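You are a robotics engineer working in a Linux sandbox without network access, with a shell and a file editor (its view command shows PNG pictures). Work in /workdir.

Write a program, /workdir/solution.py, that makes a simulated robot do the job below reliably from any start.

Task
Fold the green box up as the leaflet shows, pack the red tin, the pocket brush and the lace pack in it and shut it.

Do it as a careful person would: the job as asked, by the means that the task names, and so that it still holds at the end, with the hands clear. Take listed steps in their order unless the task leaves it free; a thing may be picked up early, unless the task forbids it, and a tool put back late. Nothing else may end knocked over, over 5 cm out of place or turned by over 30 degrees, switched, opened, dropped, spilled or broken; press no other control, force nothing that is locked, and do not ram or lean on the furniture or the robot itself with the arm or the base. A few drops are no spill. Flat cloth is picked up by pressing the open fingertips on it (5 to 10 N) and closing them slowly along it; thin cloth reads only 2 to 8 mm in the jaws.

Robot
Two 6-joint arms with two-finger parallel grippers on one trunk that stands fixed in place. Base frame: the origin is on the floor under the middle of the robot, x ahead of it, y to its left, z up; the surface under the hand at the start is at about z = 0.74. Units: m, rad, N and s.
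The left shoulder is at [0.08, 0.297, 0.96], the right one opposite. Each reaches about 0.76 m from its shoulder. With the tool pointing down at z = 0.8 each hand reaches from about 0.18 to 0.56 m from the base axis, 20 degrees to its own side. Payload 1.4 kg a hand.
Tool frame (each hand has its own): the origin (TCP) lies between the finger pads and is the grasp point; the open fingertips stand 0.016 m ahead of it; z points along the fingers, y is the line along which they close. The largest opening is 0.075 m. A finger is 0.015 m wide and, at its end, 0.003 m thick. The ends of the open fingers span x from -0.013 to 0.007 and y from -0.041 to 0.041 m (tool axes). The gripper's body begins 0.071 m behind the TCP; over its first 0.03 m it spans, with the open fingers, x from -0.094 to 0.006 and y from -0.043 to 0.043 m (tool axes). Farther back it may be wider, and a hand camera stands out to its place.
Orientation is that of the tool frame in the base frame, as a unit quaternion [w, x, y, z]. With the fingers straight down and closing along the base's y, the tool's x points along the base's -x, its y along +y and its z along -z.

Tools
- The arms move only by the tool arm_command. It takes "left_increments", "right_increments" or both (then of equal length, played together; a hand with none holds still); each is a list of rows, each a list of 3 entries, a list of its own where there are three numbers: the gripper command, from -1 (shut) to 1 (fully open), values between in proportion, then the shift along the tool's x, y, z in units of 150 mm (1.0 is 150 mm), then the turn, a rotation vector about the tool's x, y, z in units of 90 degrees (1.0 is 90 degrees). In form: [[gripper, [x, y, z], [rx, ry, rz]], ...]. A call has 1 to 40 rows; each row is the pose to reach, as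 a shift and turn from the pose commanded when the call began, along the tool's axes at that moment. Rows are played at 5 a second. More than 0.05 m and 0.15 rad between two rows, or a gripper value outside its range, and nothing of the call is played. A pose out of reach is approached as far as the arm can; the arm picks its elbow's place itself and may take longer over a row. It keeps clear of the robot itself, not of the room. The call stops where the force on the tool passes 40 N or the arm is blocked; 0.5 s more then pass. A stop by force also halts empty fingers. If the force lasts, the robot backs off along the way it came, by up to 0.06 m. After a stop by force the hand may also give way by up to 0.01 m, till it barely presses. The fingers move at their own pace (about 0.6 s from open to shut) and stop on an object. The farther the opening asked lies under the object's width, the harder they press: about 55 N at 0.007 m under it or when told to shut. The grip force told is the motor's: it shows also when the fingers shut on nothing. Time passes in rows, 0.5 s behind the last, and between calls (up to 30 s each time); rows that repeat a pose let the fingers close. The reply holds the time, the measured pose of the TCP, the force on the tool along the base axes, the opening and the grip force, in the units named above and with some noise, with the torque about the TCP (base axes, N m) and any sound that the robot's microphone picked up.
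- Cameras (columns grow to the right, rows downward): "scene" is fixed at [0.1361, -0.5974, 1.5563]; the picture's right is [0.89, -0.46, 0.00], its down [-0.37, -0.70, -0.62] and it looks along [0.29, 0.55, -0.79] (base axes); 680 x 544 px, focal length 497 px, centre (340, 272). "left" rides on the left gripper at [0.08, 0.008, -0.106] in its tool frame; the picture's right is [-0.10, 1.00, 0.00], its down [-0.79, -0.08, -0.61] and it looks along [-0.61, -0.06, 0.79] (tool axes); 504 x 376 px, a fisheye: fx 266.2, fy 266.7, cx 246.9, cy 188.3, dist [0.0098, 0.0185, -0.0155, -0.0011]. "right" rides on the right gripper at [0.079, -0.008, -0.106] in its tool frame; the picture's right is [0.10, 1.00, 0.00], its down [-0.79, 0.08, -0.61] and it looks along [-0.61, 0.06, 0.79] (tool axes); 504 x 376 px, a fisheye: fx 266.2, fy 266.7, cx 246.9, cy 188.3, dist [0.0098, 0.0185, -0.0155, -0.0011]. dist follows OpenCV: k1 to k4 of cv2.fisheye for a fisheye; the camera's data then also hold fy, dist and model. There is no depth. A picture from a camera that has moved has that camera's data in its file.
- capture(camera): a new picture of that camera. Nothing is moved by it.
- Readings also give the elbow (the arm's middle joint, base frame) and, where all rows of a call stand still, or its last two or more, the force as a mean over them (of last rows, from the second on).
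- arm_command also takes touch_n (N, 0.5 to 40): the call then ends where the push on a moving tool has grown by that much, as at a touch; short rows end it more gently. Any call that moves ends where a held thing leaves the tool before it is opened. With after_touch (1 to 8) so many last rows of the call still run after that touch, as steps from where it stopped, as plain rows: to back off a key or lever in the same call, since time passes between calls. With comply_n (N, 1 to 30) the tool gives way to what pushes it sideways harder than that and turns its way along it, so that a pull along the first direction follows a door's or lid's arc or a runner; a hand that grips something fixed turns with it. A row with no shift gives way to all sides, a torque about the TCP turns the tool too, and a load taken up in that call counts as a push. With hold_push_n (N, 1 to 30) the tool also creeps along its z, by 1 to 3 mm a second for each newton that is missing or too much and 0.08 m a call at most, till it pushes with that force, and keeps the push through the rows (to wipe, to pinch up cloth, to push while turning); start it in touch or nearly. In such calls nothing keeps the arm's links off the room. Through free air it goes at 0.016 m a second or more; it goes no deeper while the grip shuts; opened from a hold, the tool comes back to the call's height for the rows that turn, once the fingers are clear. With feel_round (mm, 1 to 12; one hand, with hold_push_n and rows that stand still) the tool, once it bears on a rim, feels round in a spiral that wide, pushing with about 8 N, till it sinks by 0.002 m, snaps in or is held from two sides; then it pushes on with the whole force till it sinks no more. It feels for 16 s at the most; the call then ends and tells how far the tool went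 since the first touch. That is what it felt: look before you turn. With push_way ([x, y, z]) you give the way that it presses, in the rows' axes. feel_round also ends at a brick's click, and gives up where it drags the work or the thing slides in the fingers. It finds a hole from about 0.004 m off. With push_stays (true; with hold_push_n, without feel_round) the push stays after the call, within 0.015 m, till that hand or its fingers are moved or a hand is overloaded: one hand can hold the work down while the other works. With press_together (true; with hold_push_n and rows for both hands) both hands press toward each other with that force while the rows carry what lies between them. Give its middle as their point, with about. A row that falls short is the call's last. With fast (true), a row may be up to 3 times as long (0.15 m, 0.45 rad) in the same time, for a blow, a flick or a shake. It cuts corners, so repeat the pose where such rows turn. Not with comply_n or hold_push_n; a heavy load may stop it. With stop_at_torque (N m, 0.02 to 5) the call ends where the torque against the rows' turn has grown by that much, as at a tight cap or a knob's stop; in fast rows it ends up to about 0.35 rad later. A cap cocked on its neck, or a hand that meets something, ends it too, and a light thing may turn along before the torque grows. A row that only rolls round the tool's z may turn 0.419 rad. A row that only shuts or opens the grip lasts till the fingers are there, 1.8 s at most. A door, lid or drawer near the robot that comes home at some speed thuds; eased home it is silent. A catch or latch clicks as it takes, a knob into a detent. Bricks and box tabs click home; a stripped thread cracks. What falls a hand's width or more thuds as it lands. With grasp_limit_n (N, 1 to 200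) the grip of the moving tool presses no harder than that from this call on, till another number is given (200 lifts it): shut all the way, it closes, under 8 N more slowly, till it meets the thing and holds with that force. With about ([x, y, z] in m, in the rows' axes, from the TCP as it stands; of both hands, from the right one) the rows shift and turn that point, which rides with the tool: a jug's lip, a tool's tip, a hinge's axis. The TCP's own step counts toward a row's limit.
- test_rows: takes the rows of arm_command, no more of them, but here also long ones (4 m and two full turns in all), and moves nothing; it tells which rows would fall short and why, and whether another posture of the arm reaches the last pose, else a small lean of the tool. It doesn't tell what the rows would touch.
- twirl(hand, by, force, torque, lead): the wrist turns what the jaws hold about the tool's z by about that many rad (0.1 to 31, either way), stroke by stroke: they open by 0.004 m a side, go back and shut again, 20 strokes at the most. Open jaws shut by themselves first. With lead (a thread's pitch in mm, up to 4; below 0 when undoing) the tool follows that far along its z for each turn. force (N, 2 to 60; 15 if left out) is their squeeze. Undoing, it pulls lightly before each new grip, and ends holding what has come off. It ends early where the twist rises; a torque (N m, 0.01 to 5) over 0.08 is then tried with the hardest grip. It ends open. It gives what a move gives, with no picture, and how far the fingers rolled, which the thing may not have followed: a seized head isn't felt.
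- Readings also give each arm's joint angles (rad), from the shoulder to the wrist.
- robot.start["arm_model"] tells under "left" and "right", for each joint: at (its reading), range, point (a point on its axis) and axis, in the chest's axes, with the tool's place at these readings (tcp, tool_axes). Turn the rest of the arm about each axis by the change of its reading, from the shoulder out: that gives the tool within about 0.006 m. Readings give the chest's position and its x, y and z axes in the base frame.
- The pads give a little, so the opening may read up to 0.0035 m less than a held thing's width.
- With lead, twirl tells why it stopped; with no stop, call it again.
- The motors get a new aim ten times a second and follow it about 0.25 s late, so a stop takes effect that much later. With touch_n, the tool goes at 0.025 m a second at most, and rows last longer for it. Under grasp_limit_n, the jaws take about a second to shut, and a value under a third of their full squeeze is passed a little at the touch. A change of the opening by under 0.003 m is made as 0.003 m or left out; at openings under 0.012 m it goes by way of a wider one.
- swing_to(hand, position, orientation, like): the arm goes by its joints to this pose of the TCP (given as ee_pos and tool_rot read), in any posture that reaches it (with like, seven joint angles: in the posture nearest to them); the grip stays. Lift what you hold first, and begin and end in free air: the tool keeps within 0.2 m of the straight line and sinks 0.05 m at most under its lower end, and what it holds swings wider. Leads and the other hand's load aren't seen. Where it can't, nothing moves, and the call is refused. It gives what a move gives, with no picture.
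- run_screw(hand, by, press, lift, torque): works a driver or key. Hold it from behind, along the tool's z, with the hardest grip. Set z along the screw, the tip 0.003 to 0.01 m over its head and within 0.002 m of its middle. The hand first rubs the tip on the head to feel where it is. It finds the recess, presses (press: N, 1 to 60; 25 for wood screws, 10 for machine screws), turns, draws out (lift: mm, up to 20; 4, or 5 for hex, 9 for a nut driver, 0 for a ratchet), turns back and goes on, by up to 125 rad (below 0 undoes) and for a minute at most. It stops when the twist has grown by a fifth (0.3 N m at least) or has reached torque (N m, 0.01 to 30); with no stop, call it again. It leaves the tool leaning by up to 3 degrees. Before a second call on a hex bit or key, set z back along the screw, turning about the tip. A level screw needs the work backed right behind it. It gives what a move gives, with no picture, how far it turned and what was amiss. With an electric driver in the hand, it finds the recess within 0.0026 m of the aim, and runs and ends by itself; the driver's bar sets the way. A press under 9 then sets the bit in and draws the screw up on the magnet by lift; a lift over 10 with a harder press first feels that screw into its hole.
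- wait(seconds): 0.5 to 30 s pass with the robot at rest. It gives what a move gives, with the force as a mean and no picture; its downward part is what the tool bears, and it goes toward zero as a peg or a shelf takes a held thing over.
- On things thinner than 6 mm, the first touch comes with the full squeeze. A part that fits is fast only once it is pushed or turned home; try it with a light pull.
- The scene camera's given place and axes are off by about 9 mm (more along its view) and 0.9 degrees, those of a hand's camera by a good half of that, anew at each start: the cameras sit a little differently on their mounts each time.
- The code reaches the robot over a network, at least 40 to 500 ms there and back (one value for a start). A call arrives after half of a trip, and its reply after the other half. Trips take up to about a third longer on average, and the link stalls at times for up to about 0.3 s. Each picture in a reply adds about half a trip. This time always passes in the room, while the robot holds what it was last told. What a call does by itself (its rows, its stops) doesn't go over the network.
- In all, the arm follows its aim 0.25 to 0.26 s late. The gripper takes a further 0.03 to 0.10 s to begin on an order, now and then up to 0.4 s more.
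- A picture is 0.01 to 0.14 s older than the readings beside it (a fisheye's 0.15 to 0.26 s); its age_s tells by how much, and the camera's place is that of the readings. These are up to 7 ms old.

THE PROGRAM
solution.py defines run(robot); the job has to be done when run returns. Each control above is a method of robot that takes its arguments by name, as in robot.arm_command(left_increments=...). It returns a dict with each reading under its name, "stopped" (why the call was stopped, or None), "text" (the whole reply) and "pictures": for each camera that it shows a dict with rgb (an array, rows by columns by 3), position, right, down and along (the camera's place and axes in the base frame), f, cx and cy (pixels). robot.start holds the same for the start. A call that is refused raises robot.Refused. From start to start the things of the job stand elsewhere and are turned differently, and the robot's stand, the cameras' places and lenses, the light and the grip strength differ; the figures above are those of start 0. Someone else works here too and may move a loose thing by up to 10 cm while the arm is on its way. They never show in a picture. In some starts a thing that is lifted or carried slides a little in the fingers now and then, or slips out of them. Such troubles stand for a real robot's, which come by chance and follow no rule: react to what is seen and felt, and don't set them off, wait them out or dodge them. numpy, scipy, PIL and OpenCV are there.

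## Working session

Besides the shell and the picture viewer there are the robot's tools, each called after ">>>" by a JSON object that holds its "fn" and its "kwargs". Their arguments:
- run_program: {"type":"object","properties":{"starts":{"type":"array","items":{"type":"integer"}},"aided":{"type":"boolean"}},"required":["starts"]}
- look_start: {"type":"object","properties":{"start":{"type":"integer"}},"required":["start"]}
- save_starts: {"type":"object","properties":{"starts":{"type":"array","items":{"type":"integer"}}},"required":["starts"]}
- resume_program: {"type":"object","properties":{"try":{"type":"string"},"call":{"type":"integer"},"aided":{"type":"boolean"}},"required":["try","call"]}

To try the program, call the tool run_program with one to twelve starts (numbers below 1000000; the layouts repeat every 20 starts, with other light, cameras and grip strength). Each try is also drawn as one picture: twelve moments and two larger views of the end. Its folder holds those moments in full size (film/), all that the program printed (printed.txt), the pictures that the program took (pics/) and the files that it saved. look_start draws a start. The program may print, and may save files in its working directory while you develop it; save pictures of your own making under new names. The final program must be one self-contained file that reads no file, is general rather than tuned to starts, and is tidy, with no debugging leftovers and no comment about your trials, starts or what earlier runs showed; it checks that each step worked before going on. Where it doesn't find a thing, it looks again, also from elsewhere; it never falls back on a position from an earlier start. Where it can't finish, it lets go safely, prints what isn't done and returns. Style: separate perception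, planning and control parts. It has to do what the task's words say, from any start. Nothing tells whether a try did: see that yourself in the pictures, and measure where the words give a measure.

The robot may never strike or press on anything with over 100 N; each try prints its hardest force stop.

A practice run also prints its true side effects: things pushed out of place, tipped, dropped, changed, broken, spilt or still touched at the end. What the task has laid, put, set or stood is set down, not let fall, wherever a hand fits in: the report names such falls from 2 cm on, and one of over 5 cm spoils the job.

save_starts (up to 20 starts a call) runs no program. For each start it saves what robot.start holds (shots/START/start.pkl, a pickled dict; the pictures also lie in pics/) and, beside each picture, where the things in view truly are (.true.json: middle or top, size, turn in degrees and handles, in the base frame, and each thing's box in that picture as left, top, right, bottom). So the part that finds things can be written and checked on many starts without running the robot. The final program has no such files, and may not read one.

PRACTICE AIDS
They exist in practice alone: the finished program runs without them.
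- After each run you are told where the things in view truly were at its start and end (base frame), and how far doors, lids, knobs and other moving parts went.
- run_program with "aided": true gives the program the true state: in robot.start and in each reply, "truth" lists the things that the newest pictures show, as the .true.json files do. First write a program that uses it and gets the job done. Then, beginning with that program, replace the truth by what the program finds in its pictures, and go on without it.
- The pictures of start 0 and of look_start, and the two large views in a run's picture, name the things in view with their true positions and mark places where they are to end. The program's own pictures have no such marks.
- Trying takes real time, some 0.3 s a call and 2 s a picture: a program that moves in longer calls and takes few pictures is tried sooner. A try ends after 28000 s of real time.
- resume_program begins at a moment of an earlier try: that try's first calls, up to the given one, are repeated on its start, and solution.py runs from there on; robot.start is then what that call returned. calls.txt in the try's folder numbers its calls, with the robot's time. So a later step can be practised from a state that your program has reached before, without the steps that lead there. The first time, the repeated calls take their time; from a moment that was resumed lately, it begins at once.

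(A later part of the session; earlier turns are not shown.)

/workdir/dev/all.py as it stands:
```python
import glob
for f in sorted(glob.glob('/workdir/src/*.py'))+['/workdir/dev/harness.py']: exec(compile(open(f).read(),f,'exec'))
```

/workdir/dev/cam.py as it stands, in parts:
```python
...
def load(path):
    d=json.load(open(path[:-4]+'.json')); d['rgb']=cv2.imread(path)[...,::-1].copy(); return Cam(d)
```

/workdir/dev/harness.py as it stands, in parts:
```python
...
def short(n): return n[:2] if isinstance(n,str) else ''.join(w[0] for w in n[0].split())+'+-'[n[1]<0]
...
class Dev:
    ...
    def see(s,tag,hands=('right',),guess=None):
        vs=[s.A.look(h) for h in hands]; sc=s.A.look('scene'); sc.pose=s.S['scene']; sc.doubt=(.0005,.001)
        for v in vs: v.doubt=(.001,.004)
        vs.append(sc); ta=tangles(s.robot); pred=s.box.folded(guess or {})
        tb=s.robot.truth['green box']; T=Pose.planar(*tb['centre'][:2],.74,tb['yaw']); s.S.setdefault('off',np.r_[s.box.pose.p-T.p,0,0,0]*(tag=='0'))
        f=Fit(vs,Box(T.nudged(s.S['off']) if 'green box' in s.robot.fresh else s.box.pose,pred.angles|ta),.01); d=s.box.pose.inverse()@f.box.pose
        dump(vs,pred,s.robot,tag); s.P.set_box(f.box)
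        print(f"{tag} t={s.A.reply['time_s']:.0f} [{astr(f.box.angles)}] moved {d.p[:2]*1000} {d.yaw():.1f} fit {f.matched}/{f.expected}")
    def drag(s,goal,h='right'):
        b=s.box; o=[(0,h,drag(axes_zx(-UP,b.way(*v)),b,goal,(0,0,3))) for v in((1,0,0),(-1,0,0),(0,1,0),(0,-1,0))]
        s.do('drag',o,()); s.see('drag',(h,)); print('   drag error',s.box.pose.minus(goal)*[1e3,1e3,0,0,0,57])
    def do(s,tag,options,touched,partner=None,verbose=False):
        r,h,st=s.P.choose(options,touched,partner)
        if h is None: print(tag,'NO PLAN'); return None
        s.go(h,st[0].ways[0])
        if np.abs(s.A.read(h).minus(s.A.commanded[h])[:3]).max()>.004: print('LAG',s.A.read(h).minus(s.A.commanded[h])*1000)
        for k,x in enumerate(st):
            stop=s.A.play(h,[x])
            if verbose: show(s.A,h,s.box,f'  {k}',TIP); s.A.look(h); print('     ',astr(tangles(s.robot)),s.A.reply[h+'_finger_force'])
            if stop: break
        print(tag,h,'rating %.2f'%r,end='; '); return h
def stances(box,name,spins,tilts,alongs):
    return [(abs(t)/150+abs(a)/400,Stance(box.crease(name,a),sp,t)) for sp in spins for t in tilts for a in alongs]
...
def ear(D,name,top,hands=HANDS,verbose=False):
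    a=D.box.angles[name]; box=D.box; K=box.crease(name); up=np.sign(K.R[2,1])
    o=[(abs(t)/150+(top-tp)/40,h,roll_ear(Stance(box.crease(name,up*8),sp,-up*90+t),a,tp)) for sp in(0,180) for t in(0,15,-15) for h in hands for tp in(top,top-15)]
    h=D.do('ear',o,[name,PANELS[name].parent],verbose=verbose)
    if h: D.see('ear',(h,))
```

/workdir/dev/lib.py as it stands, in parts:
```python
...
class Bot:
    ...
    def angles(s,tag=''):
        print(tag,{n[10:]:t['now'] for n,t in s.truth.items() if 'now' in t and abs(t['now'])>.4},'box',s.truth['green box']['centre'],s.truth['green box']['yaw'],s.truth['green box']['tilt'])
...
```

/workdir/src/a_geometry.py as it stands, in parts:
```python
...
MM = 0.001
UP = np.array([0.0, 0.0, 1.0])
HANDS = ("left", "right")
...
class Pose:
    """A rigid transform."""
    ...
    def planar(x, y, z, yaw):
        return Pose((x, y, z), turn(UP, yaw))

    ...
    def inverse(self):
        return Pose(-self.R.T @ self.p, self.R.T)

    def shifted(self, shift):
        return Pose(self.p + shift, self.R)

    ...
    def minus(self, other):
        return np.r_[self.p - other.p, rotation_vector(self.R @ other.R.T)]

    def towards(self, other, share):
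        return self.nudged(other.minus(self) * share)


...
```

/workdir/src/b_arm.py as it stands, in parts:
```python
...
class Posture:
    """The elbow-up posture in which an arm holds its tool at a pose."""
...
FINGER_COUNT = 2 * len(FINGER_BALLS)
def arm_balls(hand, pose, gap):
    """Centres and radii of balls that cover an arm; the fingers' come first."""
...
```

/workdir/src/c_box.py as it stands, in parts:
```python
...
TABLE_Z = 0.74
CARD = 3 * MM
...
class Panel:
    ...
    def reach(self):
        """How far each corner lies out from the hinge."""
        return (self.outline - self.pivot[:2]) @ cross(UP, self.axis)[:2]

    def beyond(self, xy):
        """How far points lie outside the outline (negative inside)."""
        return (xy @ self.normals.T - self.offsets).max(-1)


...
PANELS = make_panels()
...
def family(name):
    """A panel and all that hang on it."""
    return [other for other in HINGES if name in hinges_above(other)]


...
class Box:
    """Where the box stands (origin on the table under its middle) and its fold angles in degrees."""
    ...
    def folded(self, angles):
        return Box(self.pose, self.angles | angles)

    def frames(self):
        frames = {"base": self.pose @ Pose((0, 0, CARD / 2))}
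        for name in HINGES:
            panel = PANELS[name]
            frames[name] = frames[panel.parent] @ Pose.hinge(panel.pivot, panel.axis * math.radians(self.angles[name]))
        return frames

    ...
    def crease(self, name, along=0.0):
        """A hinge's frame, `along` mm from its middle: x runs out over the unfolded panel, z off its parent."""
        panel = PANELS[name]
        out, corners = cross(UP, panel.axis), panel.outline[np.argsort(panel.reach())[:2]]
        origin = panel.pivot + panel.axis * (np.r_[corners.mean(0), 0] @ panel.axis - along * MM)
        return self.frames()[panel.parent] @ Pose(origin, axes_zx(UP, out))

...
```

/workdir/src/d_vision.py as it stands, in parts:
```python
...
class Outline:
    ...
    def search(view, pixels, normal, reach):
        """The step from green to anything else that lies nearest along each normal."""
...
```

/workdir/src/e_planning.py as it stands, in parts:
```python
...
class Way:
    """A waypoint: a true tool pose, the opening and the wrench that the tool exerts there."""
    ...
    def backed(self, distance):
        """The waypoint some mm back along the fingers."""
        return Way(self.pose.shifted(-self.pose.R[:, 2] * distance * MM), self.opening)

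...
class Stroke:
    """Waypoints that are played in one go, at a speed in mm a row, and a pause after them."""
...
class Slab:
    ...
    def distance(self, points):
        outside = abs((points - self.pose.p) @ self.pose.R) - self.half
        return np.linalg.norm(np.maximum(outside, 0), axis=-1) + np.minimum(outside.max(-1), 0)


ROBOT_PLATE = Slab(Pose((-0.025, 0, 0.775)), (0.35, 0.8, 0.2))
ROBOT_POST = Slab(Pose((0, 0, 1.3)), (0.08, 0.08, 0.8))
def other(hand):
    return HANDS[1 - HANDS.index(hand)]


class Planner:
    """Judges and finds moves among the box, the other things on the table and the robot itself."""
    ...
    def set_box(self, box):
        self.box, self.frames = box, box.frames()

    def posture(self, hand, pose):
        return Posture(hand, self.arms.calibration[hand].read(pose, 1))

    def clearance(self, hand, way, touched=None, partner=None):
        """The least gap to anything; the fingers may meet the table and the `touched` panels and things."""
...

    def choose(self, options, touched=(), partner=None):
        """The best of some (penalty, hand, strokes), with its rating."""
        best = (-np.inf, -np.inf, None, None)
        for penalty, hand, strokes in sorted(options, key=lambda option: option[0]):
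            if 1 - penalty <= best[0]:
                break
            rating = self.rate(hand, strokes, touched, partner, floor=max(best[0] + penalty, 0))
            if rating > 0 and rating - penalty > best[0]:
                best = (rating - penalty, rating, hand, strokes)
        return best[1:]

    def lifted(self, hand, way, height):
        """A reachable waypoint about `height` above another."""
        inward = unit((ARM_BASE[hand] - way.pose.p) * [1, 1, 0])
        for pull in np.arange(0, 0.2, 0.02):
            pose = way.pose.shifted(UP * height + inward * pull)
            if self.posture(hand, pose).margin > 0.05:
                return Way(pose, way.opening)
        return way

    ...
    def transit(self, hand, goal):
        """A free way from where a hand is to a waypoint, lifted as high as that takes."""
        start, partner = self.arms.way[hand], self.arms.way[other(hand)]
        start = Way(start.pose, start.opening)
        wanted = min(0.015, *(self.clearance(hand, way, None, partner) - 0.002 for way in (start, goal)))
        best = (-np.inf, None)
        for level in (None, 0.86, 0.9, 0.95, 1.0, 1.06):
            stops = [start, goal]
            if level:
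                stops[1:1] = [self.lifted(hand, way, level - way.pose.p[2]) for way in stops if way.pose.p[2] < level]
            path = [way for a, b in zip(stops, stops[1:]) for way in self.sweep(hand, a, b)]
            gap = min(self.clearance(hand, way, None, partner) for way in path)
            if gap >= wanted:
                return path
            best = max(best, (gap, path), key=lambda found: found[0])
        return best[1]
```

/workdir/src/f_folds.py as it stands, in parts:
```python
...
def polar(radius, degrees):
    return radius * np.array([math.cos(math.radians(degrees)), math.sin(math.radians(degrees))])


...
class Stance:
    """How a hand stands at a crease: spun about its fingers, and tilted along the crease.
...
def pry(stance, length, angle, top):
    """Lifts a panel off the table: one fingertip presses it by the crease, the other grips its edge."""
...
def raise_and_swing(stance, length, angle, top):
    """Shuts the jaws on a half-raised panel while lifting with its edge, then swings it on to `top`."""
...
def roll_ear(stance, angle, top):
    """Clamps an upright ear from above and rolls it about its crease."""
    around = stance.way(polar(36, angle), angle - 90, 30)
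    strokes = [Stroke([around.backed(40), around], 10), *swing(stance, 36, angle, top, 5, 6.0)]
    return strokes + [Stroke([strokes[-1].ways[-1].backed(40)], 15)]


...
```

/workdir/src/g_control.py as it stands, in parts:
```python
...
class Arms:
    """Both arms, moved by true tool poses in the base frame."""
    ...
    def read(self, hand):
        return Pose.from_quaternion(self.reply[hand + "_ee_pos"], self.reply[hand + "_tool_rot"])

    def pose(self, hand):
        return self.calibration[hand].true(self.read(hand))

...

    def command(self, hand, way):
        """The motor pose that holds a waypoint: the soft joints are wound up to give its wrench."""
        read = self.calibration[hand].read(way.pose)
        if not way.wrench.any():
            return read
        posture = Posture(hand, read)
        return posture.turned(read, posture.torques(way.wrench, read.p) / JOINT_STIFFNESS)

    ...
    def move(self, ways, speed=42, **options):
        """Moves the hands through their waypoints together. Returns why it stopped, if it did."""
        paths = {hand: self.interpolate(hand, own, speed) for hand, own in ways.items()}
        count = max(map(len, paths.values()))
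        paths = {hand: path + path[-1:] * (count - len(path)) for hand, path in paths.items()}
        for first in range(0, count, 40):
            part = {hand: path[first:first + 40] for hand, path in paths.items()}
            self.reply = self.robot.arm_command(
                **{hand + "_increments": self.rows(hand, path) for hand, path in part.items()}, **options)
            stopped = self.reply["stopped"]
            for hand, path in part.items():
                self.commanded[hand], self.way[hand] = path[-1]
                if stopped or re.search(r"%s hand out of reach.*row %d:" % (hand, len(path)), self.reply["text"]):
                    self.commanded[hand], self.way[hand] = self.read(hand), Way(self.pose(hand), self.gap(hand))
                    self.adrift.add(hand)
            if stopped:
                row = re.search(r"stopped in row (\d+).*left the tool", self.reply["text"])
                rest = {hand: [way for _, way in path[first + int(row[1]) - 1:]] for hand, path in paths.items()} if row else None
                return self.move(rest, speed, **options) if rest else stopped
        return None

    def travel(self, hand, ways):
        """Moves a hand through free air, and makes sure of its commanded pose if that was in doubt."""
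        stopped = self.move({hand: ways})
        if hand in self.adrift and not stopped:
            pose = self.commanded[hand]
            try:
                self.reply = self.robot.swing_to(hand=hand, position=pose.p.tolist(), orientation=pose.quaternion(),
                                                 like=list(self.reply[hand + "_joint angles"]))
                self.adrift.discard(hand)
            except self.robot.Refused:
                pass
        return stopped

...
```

>>> {"fn": "resume_program", "kwargs": {"try": "005_start14", "call": 29, "aided": true}}

```text
start 14: the program ran to its end; ended at 77 s after 17 calls; force stops 0; side effects: none; picture: runs/020_start14/film.png
truly, at the start (base frame, m): green box middle [0.362, -0.159, 0.741], turned 175.0 degrees; red tin middle [0.261, 0.217, 0.757], turned -117.0 degrees; green box inside top [0.362, -0.161, 0.743], turned 175.0 degrees; pocket brush middle [0.337, 0.178, 0.758], turned -117.0 degrees; lace pack middle [0.408, 0.142, 0.756], turned -117.0 degrees; goods board middle [0.328, 0.183, 0.744], turned -117.0 degrees; green box right side middle [0.242, -0.148, 0.741], turned to -0.0 degrees (shut 90.0, open 0.0); green box right front ear middle [0.252, -0.041, 0.741], turned to -0.0 degrees (shut 90.0, open 0.0); green box front wall middle [0.373, -0.049, 0.741], turned to -0.0 degrees (shut 90.0, open 0.0); green box right back ear middle [0.232, -0.255, 0.741], turned to 0.0 degrees (shut 90.0, open 0.0); green box back wall middle [0.352, -0.269, 0.741], turned to -0.0 degrees (shut 90.0, open 0.0); green box wall top middle [0.376, -0.017, 0.741], turned to -0.0 degrees (shut 90.0, open 0.0); green box inner wall middle [0.379, 0.015, 0.741], turned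 to -0.0 degrees (shut 90.0, open 0.0); green box left side middle [0.482, -0.171, 0.741], turned to 0.0 degrees (shut 90.0, open 0.0); green box left front ear middle [0.492, -0.063, 0.741], turned to -0.0 degrees (shut 90.0, open 0.0); green box left back ear middle [0.472, -0.278, 0.741], turned to 0.0 degrees (shut 90.0, open 0.0)
truly, at the end (base frame, m): green box middle [0.374, -0.159, 0.742], turned 173.0 degrees; red tin middle [0.261, 0.217, 0.757], turned -117.0 degrees; green box inside top [0.374, -0.161, 0.743], turned 173.0 degrees; pocket brush middle [0.337, 0.178, 0.758], turned -117.0 degrees; lace pack middle [0.408, 0.142, 0.756], turned -117.0 degrees; green box right side middle [0.254, -0.144, 0.742], turned to 0.0 degrees (shut 90.0, open 0.0); green box right front ear middle [0.267, -0.037, 0.742], turned to 0.0 degrees (shut 90.0, open 0.0); green box right back ear middle [0.241, -0.251, 0.742], turned to 0.0 degrees (shut 90.0, open 0.0); green box front wall middle [0.387, -0.049, 0.742], turned to 0.0 degrees (shut 90.0, open 0.0); green box back wall middle [0.36, -0.269, 0.742], turned to -0.0 degrees (shut 90.0, open 0.0); green box wall top middle [0.391, -0.017, 0.742], turned to -0.0 degrees (shut 90.0, open 0.0); green box inner wall middle [0.395, 0.015, 0.742], turned to -0.0 degrees (shut 90.0, open 0.0); green box left side middle [0.494, -0.174, 0.742], turned to 0.0 degrees (shut 90.0, open 0.0); green box right lid wing middle [0.238, -0.364, 0.742], turned to 0.0 degrees (shut 90.0, open 0.0); green box left front ear middle [0.507, -0.067, 0.742], turned to 0.0 degrees (shut 90.0, open 0.0); green box left back ear middle [0.48, -0.281, 0.742], turned to 0.0 degrees (shut 90.0, open 0.0)
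truly, parts that move: green box right side turns from 90 (shut) to 0 (open) degrees: -0 at the start, -0 to 0.2 on the way, 0 at the end; green box right front ear turns from 90 (shut) to 0 (open) degrees: -0 at the start, -0 to -0 on the way, 0 at the end; green box front wall turns from 90 (shut) to 0 (open) degrees: -0 at the start, -0 to -0 on the way, 0 at the end; green box right back ear turns from 90 (shut) to 0 (open) degrees: 0 at the start, 0 to 0 on the way, 0 at the end; green box back wall turns from 90 (shut) to 0 (open) degrees: -0 at the start, -0 to -0 on the way, -0 at the end; green box wall top turns from 90 (shut) to 0 (open) degrees: -0 at the start, -0 to -0 on the way, -0 at the end; green box inner wall turns from 90 (shut) to 0 (open) degrees: -0 at the start, -0 to -0 on the way, -0 at the end; green box left side turns from 90 (shut) to 0 (open) degrees: 0 at the start, 0 to 0 on the way, 0 at the end
0 t=49 [] moved [1.3 0.6] 0.0 fit 384/427
[ 43.4   6.7 146.4  14.    8.  -41.9] [ 24.4  49.4  98.3  69.3  34.4 -66.7]
0 a [ 0.9 -9.7 14.8] b [60.9 -9.5 11.6] 0.06 0.3 [-0.9 -0.1  3.9]  lag [ 1.6 -0.1  2.1 -3.2 -4.7  2.5] margin 0.48 ["right joints allow a turn about the tool's z of: [0.698, -0.175]"]
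  ! 35 arm_command right hand out of reach, approached as far as the arm can: row 8 (row 8: the arm would meet the robot's body; short by 0.005 m and 0.017 rad)
1 a [ 3.5 -9.   5. ] b [63.3 -8.9  2.4] 0.0598 0.1 [-2.2  0.3 11.5]  lag [  48.4   29.3   18.9   85.4 -182.1   10.9] margin 0.42 ["right joints allow a turn about the tool's z of: [0.349, 0.0]"]
2 a [10.6 -8.6  4.5] b [59.1 -8.4  2.5] 0.0486 10.9 [ 2.   0.4 11.3]  lag [  45.3   28.9   18.9   81.8 -170.7   13.4] margin 0.42 []
3 a [-39.1 -34.8   4.7] b [-39.1 -34.8   4.7] 0.0 29.8 [3.1 1.  6.1]  lag [  9.   15.1  41.   16.3 -12.6 -15.4] margin 0.63 []
4 a [-26.9 -30.1   7. ] b [-26.9 -30.1   7. ] 0.0 28.9 [-1.8 -0.7 -0.9]  lag [  28.3   16.2   18.4   52.7 -104.7   10.4] margin 0.83 ["right joints allow a turn about the tool's z of: [3.316, -0.873]"]
5 a [-37.2 -20.2  43.7] b [ 20.6 -17.9  72.4] 0.0646 0.1 [ 0.5 -2.  -3.9]  lag [  22.2   13.5   15.3   46.  -110.3    9.9] margin 0.55 ["right joints allow a turn about the tool's z of: [3.316, -0.873]"]
```

```bash
cd /workdir
python3 - <<'E'
s=open('src/e_planning.py').read()
a=s.index("    def posture(self"); b=s.index("    def choose(")
s=s[:a]+'''    def clearance(self, hand, way, touched=None):
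        """The least gap to things in the room; the fingers may meet the table and what is `touched`."""
        centres, radii = arm_balls(hand, way.pose, way.opening)
        skip = 0 if touched is None else FINGER_COUNT
        gaps = centres[:, 2] - TABLE_Z
        gaps[:skip] = np.inf
        for name, frame in self.frames.items():
            local = (centres - frame.p) @ frame.R
            gap = np.hypot(np.maximum(PANELS[name].beyond(local[:, :2]), 0), local[:, 2]) - CARD / 2
            if skip and (name in touched or frame.R[2, 2] > 0.995 and frame.p[2] < TABLE_Z + 2 * CARD):
                gap[:skip] = np.inf
            gaps = np.minimum(gaps, gap)
        for name, slab in self.slabs.items():
            first = skip if skip and name in touched else 0
            gaps[first:] = np.minimum(gaps[first:], slab.distance(centres[first:]))
        return float((gaps - radii).min())

    def self_clearance(self, hand, command, opening, partner):
        """What is left of the gap that the robot keeps between a commanded hand and the rest of itself."""
        centres, radii = arm_balls(hand, command, opening)
        gaps = np.minimum(ROBOT_PLATE.distance(centres), ROBOT_POST.distance(centres)) - 0.01
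        gaps[-4:] = np.inf
        if partner is not None:
            others, sizes = partner
            gaps = np.minimum(gaps, (np.linalg.norm(centres[:, None] - others, axis=-1) - sizes).min(1) - 0.015)
        return float((gaps - radii).min())

    def balls(self, hand, way):
        return arm_balls(hand, self.arms.command(hand, way), way.opening)

    def rate(self, hand, strokes, touched=(), partner=None, floor=-np.inf):
        """How comfortable a move is: 1 is ample, below 0 cannot be done. `partner` is the other hand's waypoint."""
        ways = [way for stroke in strokes for way in stroke.ways]
        ways = [stroke.ways[-1] for stroke in strokes][::-1] + ways[::max(1, len(ways) // 8)]
        rating, rolls, commands = 1.0, [], []
        for way in ways:
            commands.append(self.arms.command(hand, way, 1))
            posture = Posture(hand, commands[-1])
            rolls.append(posture.joints[5])
            rating = min(rating, (posture.margin - 0.03) / 0.25)
            if rating <= floor:
                return rating
        if np.abs(np.diff(rolls[len(strokes):])).max(initial=0) > 2.0:
            return -1.0
        partner = partner and self.balls(other(hand), partner)
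        for way, command in zip(ways, commands):
            rating = min(rating, self.clearance(hand, way, touched) / 0.012,
                         self.self_clearance(hand, command, way.opening, partner) / 0.012)
            if rating <= floor:
                break
        return rating

'''+s[b:]
s=s.replace("if self.posture(hand, pose).margin > 0.05:","if Posture(hand, self.arms.calibration[hand].read(pose, 1)).margin > 0.05:")
a=s.index("        start, partner = self.arms.way[hand]"); b=s.index("        best = (-np.inf, None)\n        for level")
s=s[:a]+'''        start = Way(self.arms.way[hand].pose, self.arms.way[hand].opening)
        partner = self.balls(other(hand), self.arms.way[other(hand)])

        def room(way):
            return min(self.clearance(hand, way),
                       self.self_clearance(hand, self.arms.command(hand, way, 1), way.opening, partner) + 0.01)

        wanted = min(0.015, room(start) - 0.002, room(goal) - 0.002)
'''+s[b:]
s=s.replace("gap = min(self.clearance(hand, way, None, partner) for way in path)","gap = min(map(room, path))")
open('src/e_planning.py','w').write(s)
s=open('src/g_control.py').read()
s=s.replace("def command(self, hand, way):","def command(self, hand, way, rounds=3):").replace("self.calibration[hand].read(way.pose)","self.calibration[hand].read(way.pose, rounds)")
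a=s.index("            stopped = self.reply"); b=s.index("    def travel")
s=s[:a]+'''            short = re.search(r"hand out of reach.*", self.reply["text"])
            stopped = self.reply["stopped"] or short and short[0]
            for hand, path in part.items():
                self.commanded[hand], self.way[hand] = path[-1]
                if stopped:
                    self.commanded[hand], self.way[hand] = self.read(hand), Way(self.pose(hand), self.gap(hand))
                    self.adrift.add(hand)
            slipped = re.search(r"stopped in row (\\d+).*left the tool", self.reply["text"])
            if slipped and not short:
                done = first + int(slipped[1]) - 1
                return self.move({hand: [way for _, way in path[done:]] for hand, path in paths.items()}, speed, **options)
            if stopped:
                return stopped
        return None

'''+s[b:]
open('src/g_control.py','w').write(s)
s=open('src/f_folds.py').read()
s=s[:s.index("def drag(")]+'''def carry(stance, angle, shift):
    """Clamps a standing wall and slides the whole box by a rigid shift."""
    around, held = (stance.way(polar(34, angle), angle - 90, gap) for gap in (30, 0))
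    count = math.ceil(max(np.linalg.norm((shift @ held.pose).minus(held.pose) * [1, 1, 1, 0, 0, 0.3]) / 0.03, 1))
    ways = [Way((held.pose.towards(shift @ held.pose, share)).shifted(UP * MM), 0.0) for share in np.arange(count + 1) / count]
    free = Way(ways[-1].pose, around.opening)
    return [Stroke([around.backed(40), around], 10), Stroke([held] * 2), Stroke(ways, 12),
            Stroke([free, free, free.backed(40)], 12)]


'''
open('src/f_folds.py','w').write(s)
s=open('dev/harness.py').read()
a=s.index("    def drag(s"); b=s.index("    def do(s")
s=s[:a]+'''    def drag(s,goal,hands=HANDS):
        b=s.box; o=[(p,h,carry(st,b.angles[n],goal@b.pose.inverse())) for n in(('side',1),('side',-1)) if b.angles[n]>60 for p,st in stances(b,n,(0,180),(0,20,-20,35,-35),(0,25,-25)) for h in hands]
        h=s.do('drag',o,[('side',1),('side',-1)]); s.see('drag',(h,)); print('   drag error',s.box.pose.minus(goal)*[1e3,1e3,0,0,0,57])
'''+s[b:]
s=s.replace("up=np.sign(K.R[2,1])","up=np.sign(K.R[2,1])")
open('dev/harness.py','w').write(s)
E
cat > dev/t1.py <<'E'
exec(open('/workdir/dev/all.py').read())
st=pickle.load(open('/workdir/shots/9/start.pkl','rb'))
class R: start=st
A=Arms(R()); P=Planner(A)
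def rate(box,o,t): P.set_box(box); r=P.choose(o,t); return '%s%2d'%((r[1] or '-')[0],max(0,r[0])*10 if r[1] else 0)
def pr(box,n,hands=HANDS): return rate(box,[(p,h,pry(st,PANELS[n].length,0,45)) for p,st in stances(box,n,(0,180),(0,15,-15),(0,30,-30)) for h in hands],family(n))
def sw(box,n,t,hands=HANDS): box=box.folded({n:23}); return rate(box,[(p,h,raise_and_swing(st,PANELS[n].length,23,t)) for p,st in stances(box,n,(0,180),(0,20,-20,35,-35),(0,)) for h in hands],family(n))
def er(box,n):
    box=box.folded({('side',1):82,('side',-1):82}); up=np.sign(box.crease(n).R[2,1])
    return rate(box,[(abs(t)/150,h,roll_ear(Stance(box.crease(n,up*8),sp,-up*90+t),0,145)) for sp in(0,180) for t in(0,15,-15) for h in HANDS],[n,PANELS[n].parent])
for yaw in(155,180,205):
  print('yaw',yaw,'pry+ sw+ pry- sw- | ears f+ f- b+ b- | pry inner')
  for x,y in((.32,-.2),(.36,-.15),(.40,-.12),(.40,-.2),(.44,-.12),(.44,-.25),(.5,-.1)):
    b=Box(Pose.planar(x,y,.74,yaw))
    print(x,y,pr(b,('side',1)),sw(b,('side',1),140),pr(b,('side',-1)),sw(b,('side',-1),140),'|',*[er(b,(e,s)) for e in('front ear','back ear') for s in(1,-1)],'|',pr(b,'inner'))
E
time python3 dev/t1.py
```

```text
yaw 155 pry+ sw+ pry- sw- | ears f+ f- b+ b- | pry inner
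0.32 -0.2 r 6 r 0 r10 r10 | r 7 - 0 - 0 r10 | r10
0.36 -0.15 r10 r10 r10 r10 | l 4 - 0 - 0 r10 | r10
0.4 -0.12 r10 r10 r10 r10 | l 9 - 0 l 1 r10 | l10
0.4 -0.2 r10 r10 r10 r 9 | r 7 - 0 r 4 r10 | r10
0.44 -0.12 r10 r10 r10 r10 | l10 - 0 l10 r 9 | l 4
0.44 -0.25 r10 r 6 r10 r10 | r10 - 0 r10 r10 | r10
0.5 -0.1 r10 r 6 - 0 r 6 | l10 - 0 l 4 - 0 | - 0
yaw 180 pry+ sw+ pry- sw- | ears f+ f- b+ b- | pry inner
0.32 -0.2 - 0 - 0 r10 r10 | r 3 r 1 r 3 r10 | r10
0.36 -0.15 r 0 r 8 r10 r10 | r10 - 0 r10 r10 | r10
0.4 -0.12 r10 r 7 r 9 r10 | r10 - 0 r10 r 9 | r10
0.4 -0.2 r10 r 4 r10 r10 | r10 r 0 r10 r 8 | r10
0.44 -0.12 r10 r 0 r 3 r 8 | r10 - 0 r10 - 0 | r10
0.44 -0.25 r10 - 0 r 3 r 1 | r10 - 0 r10 - 0 | r10
0.5 -0.1 r 5 - 0 - 0 - 0 | r10 - 0 r10 - 0 | - 0
yaw 205 pry+ sw+ pry- sw- | ears f+ f- b+ b- | pry inner
0.32 -0.2 r 1 r 5 r10 r10 | - 0 r10 r10 r 9 | r 9
0.36 -0.15 r10 l 6 r10 r10 | - 0 r 7 r10 r 8 | r10
0.4 -0.12 r10 l10 r 1 l10 | r10 - 0 r10 - 0 | r10
0.4 -0.2 r10 l 4 r10 r 9 | r10 r 5 r10 r 1 | r10
0.44 -0.12 r 6 l 9 - 0 l 1 | r10 - 0 r10 - 0 | r 9
0.44 -0.25 r10 r 0 r 9 r10 | r10 r 1 r10 - 0 | r10
0.5 -0.1 - 0 - 0 - 0 - 0 | r10 - 0 r10 - 0 | r10
real	0m8.661s
user	0m8.092s
sys	0m0.181s
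```

```bash
cd /workdir; wc -l src/* dev/*; cat src/a_geometry.py src/b_arm.py
```

```text
  114 src/a_geometry.py
  118 src/b_arm.py
  129 src/c_box.py
  257 src/d_vision.py
  172 src/e_planning.py
  115 src/f_folds.py
  117 src/g_control.py
   15 dev/a3.py
   30 dev/a4.py
   48 dev/a5.py
   40 dev/a6.py
   13 dev/a7.py
    2 dev/all.py
   26 dev/cam.py
   22 dev/e1.py
   29 dev/e2.py
   20 dev/e3.py
  146 dev/harness.py
   22 dev/lay.py
   72 dev/lib.py
    2 dev/mk.sh
   85 dev/model.py
    8 dev/mont.py
   15 dev/t1.py
   12 dev/x1.py
 1629 total
import copy
import math
import re

import cv2
import numpy as np
from scipy.optimize import least_squares

MM = 0.001
UP = np.array([0.0, 0.0, 1.0])
HANDS = ("left", "right")


class Failure(Exception):
    """A step could not be completed."""


# =============================================================================
# Geometry
# =============================================================================

def unit(v):
    v = np.asarray(v, float)
    return v / np.linalg.norm(v)


def cross(a, b):
    return np.array([a[1] * b[2] - a[2] * b[1], a[2] * b[0] - a[0] * b[2], a[0] * b[1] - a[1] * b[0]])


def rotation(vector):
    return cv2.Rodrigues(np.asarray(vector, float))[0]


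def rotation_vector(matrix):
    skew = 0.5 * np.array([matrix[2, 1] - matrix[1, 2], matrix[0, 2] - matrix[2, 0], matrix[1, 0] - matrix[0, 1]])
    sine, cosine = np.linalg.norm(skew), 0.5 * (np.trace(matrix) - 1)
    if sine < 1e-4:
        return skew if cosine > 0 else cv2.Rodrigues(np.ascontiguousarray(matrix))[0].ravel()
    return skew * (math.atan2(sine, cosine) / sine)


def turn(axis, degrees):
    return rotation(unit(axis) * math.radians(degrees))


def wrap(degrees):
    return (degrees + 180.0) % 360.0 - 180.0


class Pose:
    """A rigid transform."""

    def __init__(self, p=(0, 0, 0), R=None):
        self.p = np.array(p, float)
        self.R = np.eye(3) if R is None else np.array(R, float)

    @staticmethod
    def planar(x, y, z, yaw):
        return Pose((x, y, z), turn(UP, yaw))

    @staticmethod
    def from_quaternion(p, q):
        q = unit(q)
        size = np.linalg.norm(q[1:])
        return Pose(p, rotation(q[1:] * (2 * math.atan2(size, q[0]) / max(size, 1e-12))))

    @staticmethod
    def hinge(point, vector):
        R = rotation(vector)
        return Pose(point - R @ point, R)

    def quaternion(self):
        v = rotation_vector(self.R)
        angle = np.linalg.norm(v)
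        return [math.cos(angle / 2)] + (v * (math.sin(angle / 2) / max(angle, 1e-12))).tolist()

    def yaw(self):
        return math.degrees(math.atan2(self.R[1, 0], self.R[0, 0]))

    def __matmul__(self, other):
        return Pose(self.p + self.R @ other.p, self.R @ other.R)

    def __call__(self, points):
        return np.asarray(points, float) @ self.R.T + self.p

    def inverse(self):
        return Pose(-self.R.T @ self.p, self.R.T)

    def shifted(self, shift):
        return Pose(self.p + shift, self.R)

    def nudged(self, twist):
        return Pose(self.p + twist[:3], rotation(twist[3:]) @ self.R)

    def minus(self, other):
        return np.r_[self.p - other.p, rotation_vector(self.R @ other.R.T)]

    def towards(self, other, share):
        return self.nudged(other.minus(self) * share)


def axes_zx(z, x):
    z = unit(z)
    x = unit(np.asarray(x, float) - z * (z @ x))
    return np.column_stack([x, cross(z, x), z])


def axes_zy(z, y):
    z = unit(z)
    y = unit(np.asarray(y, float) - z * (z @ y))
    return np.column_stack([cross(y, z), y, z])


# =============================================================================
# Arm model
# =============================================================================

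ARM_BASE = {"left": np.array([0.06, 0.3, 0.96]), "right": np.array([0.06, -0.3, 0.96])}
UPPER_ARM, FOREARM, WRIST_LINK = 0.264, 0.2522, 0.074
WRIST_IN_TOOL = np.array([-0.044, 0.0, -0.1663])
JOINT_STIFFNESS = np.array([70.0, 80.0, 75.0, 10.0, 9.5, 10.0])
MAX_GAP = 0.075
TIP_AHEAD = 0.016


class Posture:
    """The elbow-up posture in which an arm holds its tool at a pose."""

    def __init__(self, hand, pose):
        base, x, z = ARM_BASE[hand], pose.R[:, 0], pose.R[:, 2]
        wrist = pose(WRIST_IN_TOOL)
        heading = math.atan2(wrist[1] - base[1], wrist[0] - base[0])
        out = np.array([math.cos(heading), math.sin(heading), 0.0])
        side = np.array([-out[1], out[0], 0.0])
        swing = math.asin(max(-1.0, min(1.0, z @ side)))
        pitch = math.atan2(z @ out, z[2]) % (2 * math.pi)
        link = math.sin(pitch) * out + math.cos(pitch) * UP
        back = math.cos(pitch) * out - math.sin(pitch) * UP
        roll = math.atan2(cross(back, x) @ z, back @ x)
        shoulder, knuckle = base + 0.02 * out, wrist - WRIST_LINK * link
        r, height = (knuckle - shoulder) @ out, knuckle[2] - shoulder[2]
        span = math.hypot(r, height)
        bend = math.acos(max(-1.0, min(1.0, (span ** 2 - UPPER_ARM ** 2 - FOREARM ** 2) / (2 * UPPER_ARM * FOREARM))))
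        lift = math.atan2(r, height) - math.atan2(FOREARM * math.sin(bend), UPPER_ARM + FOREARM * math.cos(bend))
        elbow = shoulder + UPPER_ARM * (math.sin(lift) * out + math.cos(lift) * UP)
        nod = pitch - lift - bend - 0.24
        self.joints = np.array([heading, lift, bend + 0.24, nod, swing, roll])
        self.points = [base, shoulder, elbow, knuckle, wrist, wrist]
        self.axes = [UP, side, side, side, back, z]
        self.margin = min((UPPER_ARM + FOREARM - 0.004 - span) * 10, 2.814 - bend, 1.536 - abs(nod),
                          1.536 - abs(swing), 2.059 - abs(roll), 2.059 - lift, lift + 1.536)
        self.masses = [(1.5, (shoulder + elbow) / 2), (1.0, (elbow + knuckle) / 2), (0.45, knuckle), (0.4, wrist),
                       (0.7, wrist + 0.07 * z)]

    def torques(self, wrench, origin):
        return np.array([axis @ (wrench[3:] + cross(origin - point, wrench[:3]))
                         for point, axis in zip(self.points, self.axes)])

    def turned(self, pose, changes):
        for point, axis, change in list(zip(self.points, self.axes, changes))[::-1]:
            pose = Pose.hinge(point, axis * change) @ pose
        return pose

    def gravity_torques(self):
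        return np.array([sum(9.81 * m * cross(UP, c - point) @ axis for m, c in self.masses[first:])
                         for first, point, axis in zip((0, 0, 1, 3, 4, 4), self.points, self.axes)])


def forward(hand, joints):
    """The tool pose at given joint angles."""
    heading, lift, elbow, nod, swing, roll = joints
    out = np.array([math.cos(heading), math.sin(heading), 0.0])

    def pitched(angle):
        return math.sin(angle) * out + math.cos(angle) * UP

    link, back = pitched(lift + elbow + nod), pitched(lift + elbow + nod + math.pi / 2)
    wrist = (ARM_BASE[hand] + 0.02 * out + UPPER_ARM * pitched(lift) + FOREARM * pitched(lift + elbow - 0.24)
             + WRIST_LINK * link)
    z = math.cos(swing) * link + math.sin(swing) * cross(UP, out)
    R = axes_zx(z, math.cos(roll) * back + math.sin(roll) * cross(z, back))
    return Pose(wrist - R @ WRIST_IN_TOOL, R)


# Balls (x, y, z, radius in mm, tool frame) that cover one finger, from its pad outward, and the rest of the hand.
FINGER_BALLS = np.array([[4, 1.5, 13, 3], [-3, 1.5, 13, 3], [-11, 1.5, 13, 3], [3, 3, 3, 4], [-20, 3, 3, 4],
                         [1, 5.5, -12, 6], [-14, 5.5, -12, 6], [-30, 5.5, -12, 6], [-2, 10, -28, 10], [-22, 10, -28, 10],
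                         [-42, 10, -30, 10], [-6, 15, -46, 14], [-34, 15, -48, 14], [-62, 15, -54, 12],
                         [-6, 15, -64, 14], [-42, 15, -64, 14], [-80, 15, -65, 13]]) * MM
HAND_BALLS = np.array([[x, y, -86, 16] for x in (-9, -32, -56, -79) for y in (-30, 0, 30)]
                      + [[-44, 0, -112, 34], [-44, 0, -140, 34], [-44, 0, -166, 38],
                         [25, 0, -115, 10], [52, 0, -115, 10], [83, 0, -112, 20]]) * MM
FINGER_COUNT = 2 * len(FINGER_BALLS)


def arm_balls(hand, pose, gap):
    """Centres and radii of balls that cover an arm; the fingers' come first."""
    finger = FINGER_BALLS + [0, gap / 2, 0, 0]
    tool = np.vstack([finger, finger * [1, -1, 1, 1], HAND_BALLS])
    posture = Posture(hand, pose)
    _, shoulder, elbow, knuckle, wrist, _ = posture.points
    links = [wrist + 0.05 * posture.axes[4], wrist - 0.05 * posture.axes[4], *np.linspace(knuckle, elbow, 5),
             *np.linspace(elbow, shoulder, 5)[1:]]
    return np.vstack([pose(tool[:, :3]), links]), np.r_[tool[:, 3], 0.034, 0.034, np.full(9, 0.05)]


class Calibration:
    """Maps what an arm's motors report to where its tool and camera truly are."""

    MEAN = np.r_[np.zeros(6), np.radians([0.03, 0.04, 0.75, 0.2]), np.zeros(6)]
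    SPREAD = np.r_[np.radians([1.2, 1.2, 1.2, 2.2, 2.0, 2.0]), np.radians([0.03, 0.05, 0.3, 0.3]),
                   [0.006] * 3, [0.008] * 3]

    def __init__(self, hand, values=None):
        self.hand = hand
        self.values = self.MEAN.copy() if values is None else values

    def true(self, read, posture=None):
        posture = posture or Posture(self.hand, read)
        return posture.turned(read, self.values[:6] + np.r_[0, self.values[6:10], 0] * posture.gravity_torques())

    def read(self, true, rounds=3):
        read = true
        for _ in range(rounds):
            read = read.nudged(true.minus(self.true(read)))
        return read

    def mount(self, nominal):
        return nominal.nudged(self.values[10:])
```

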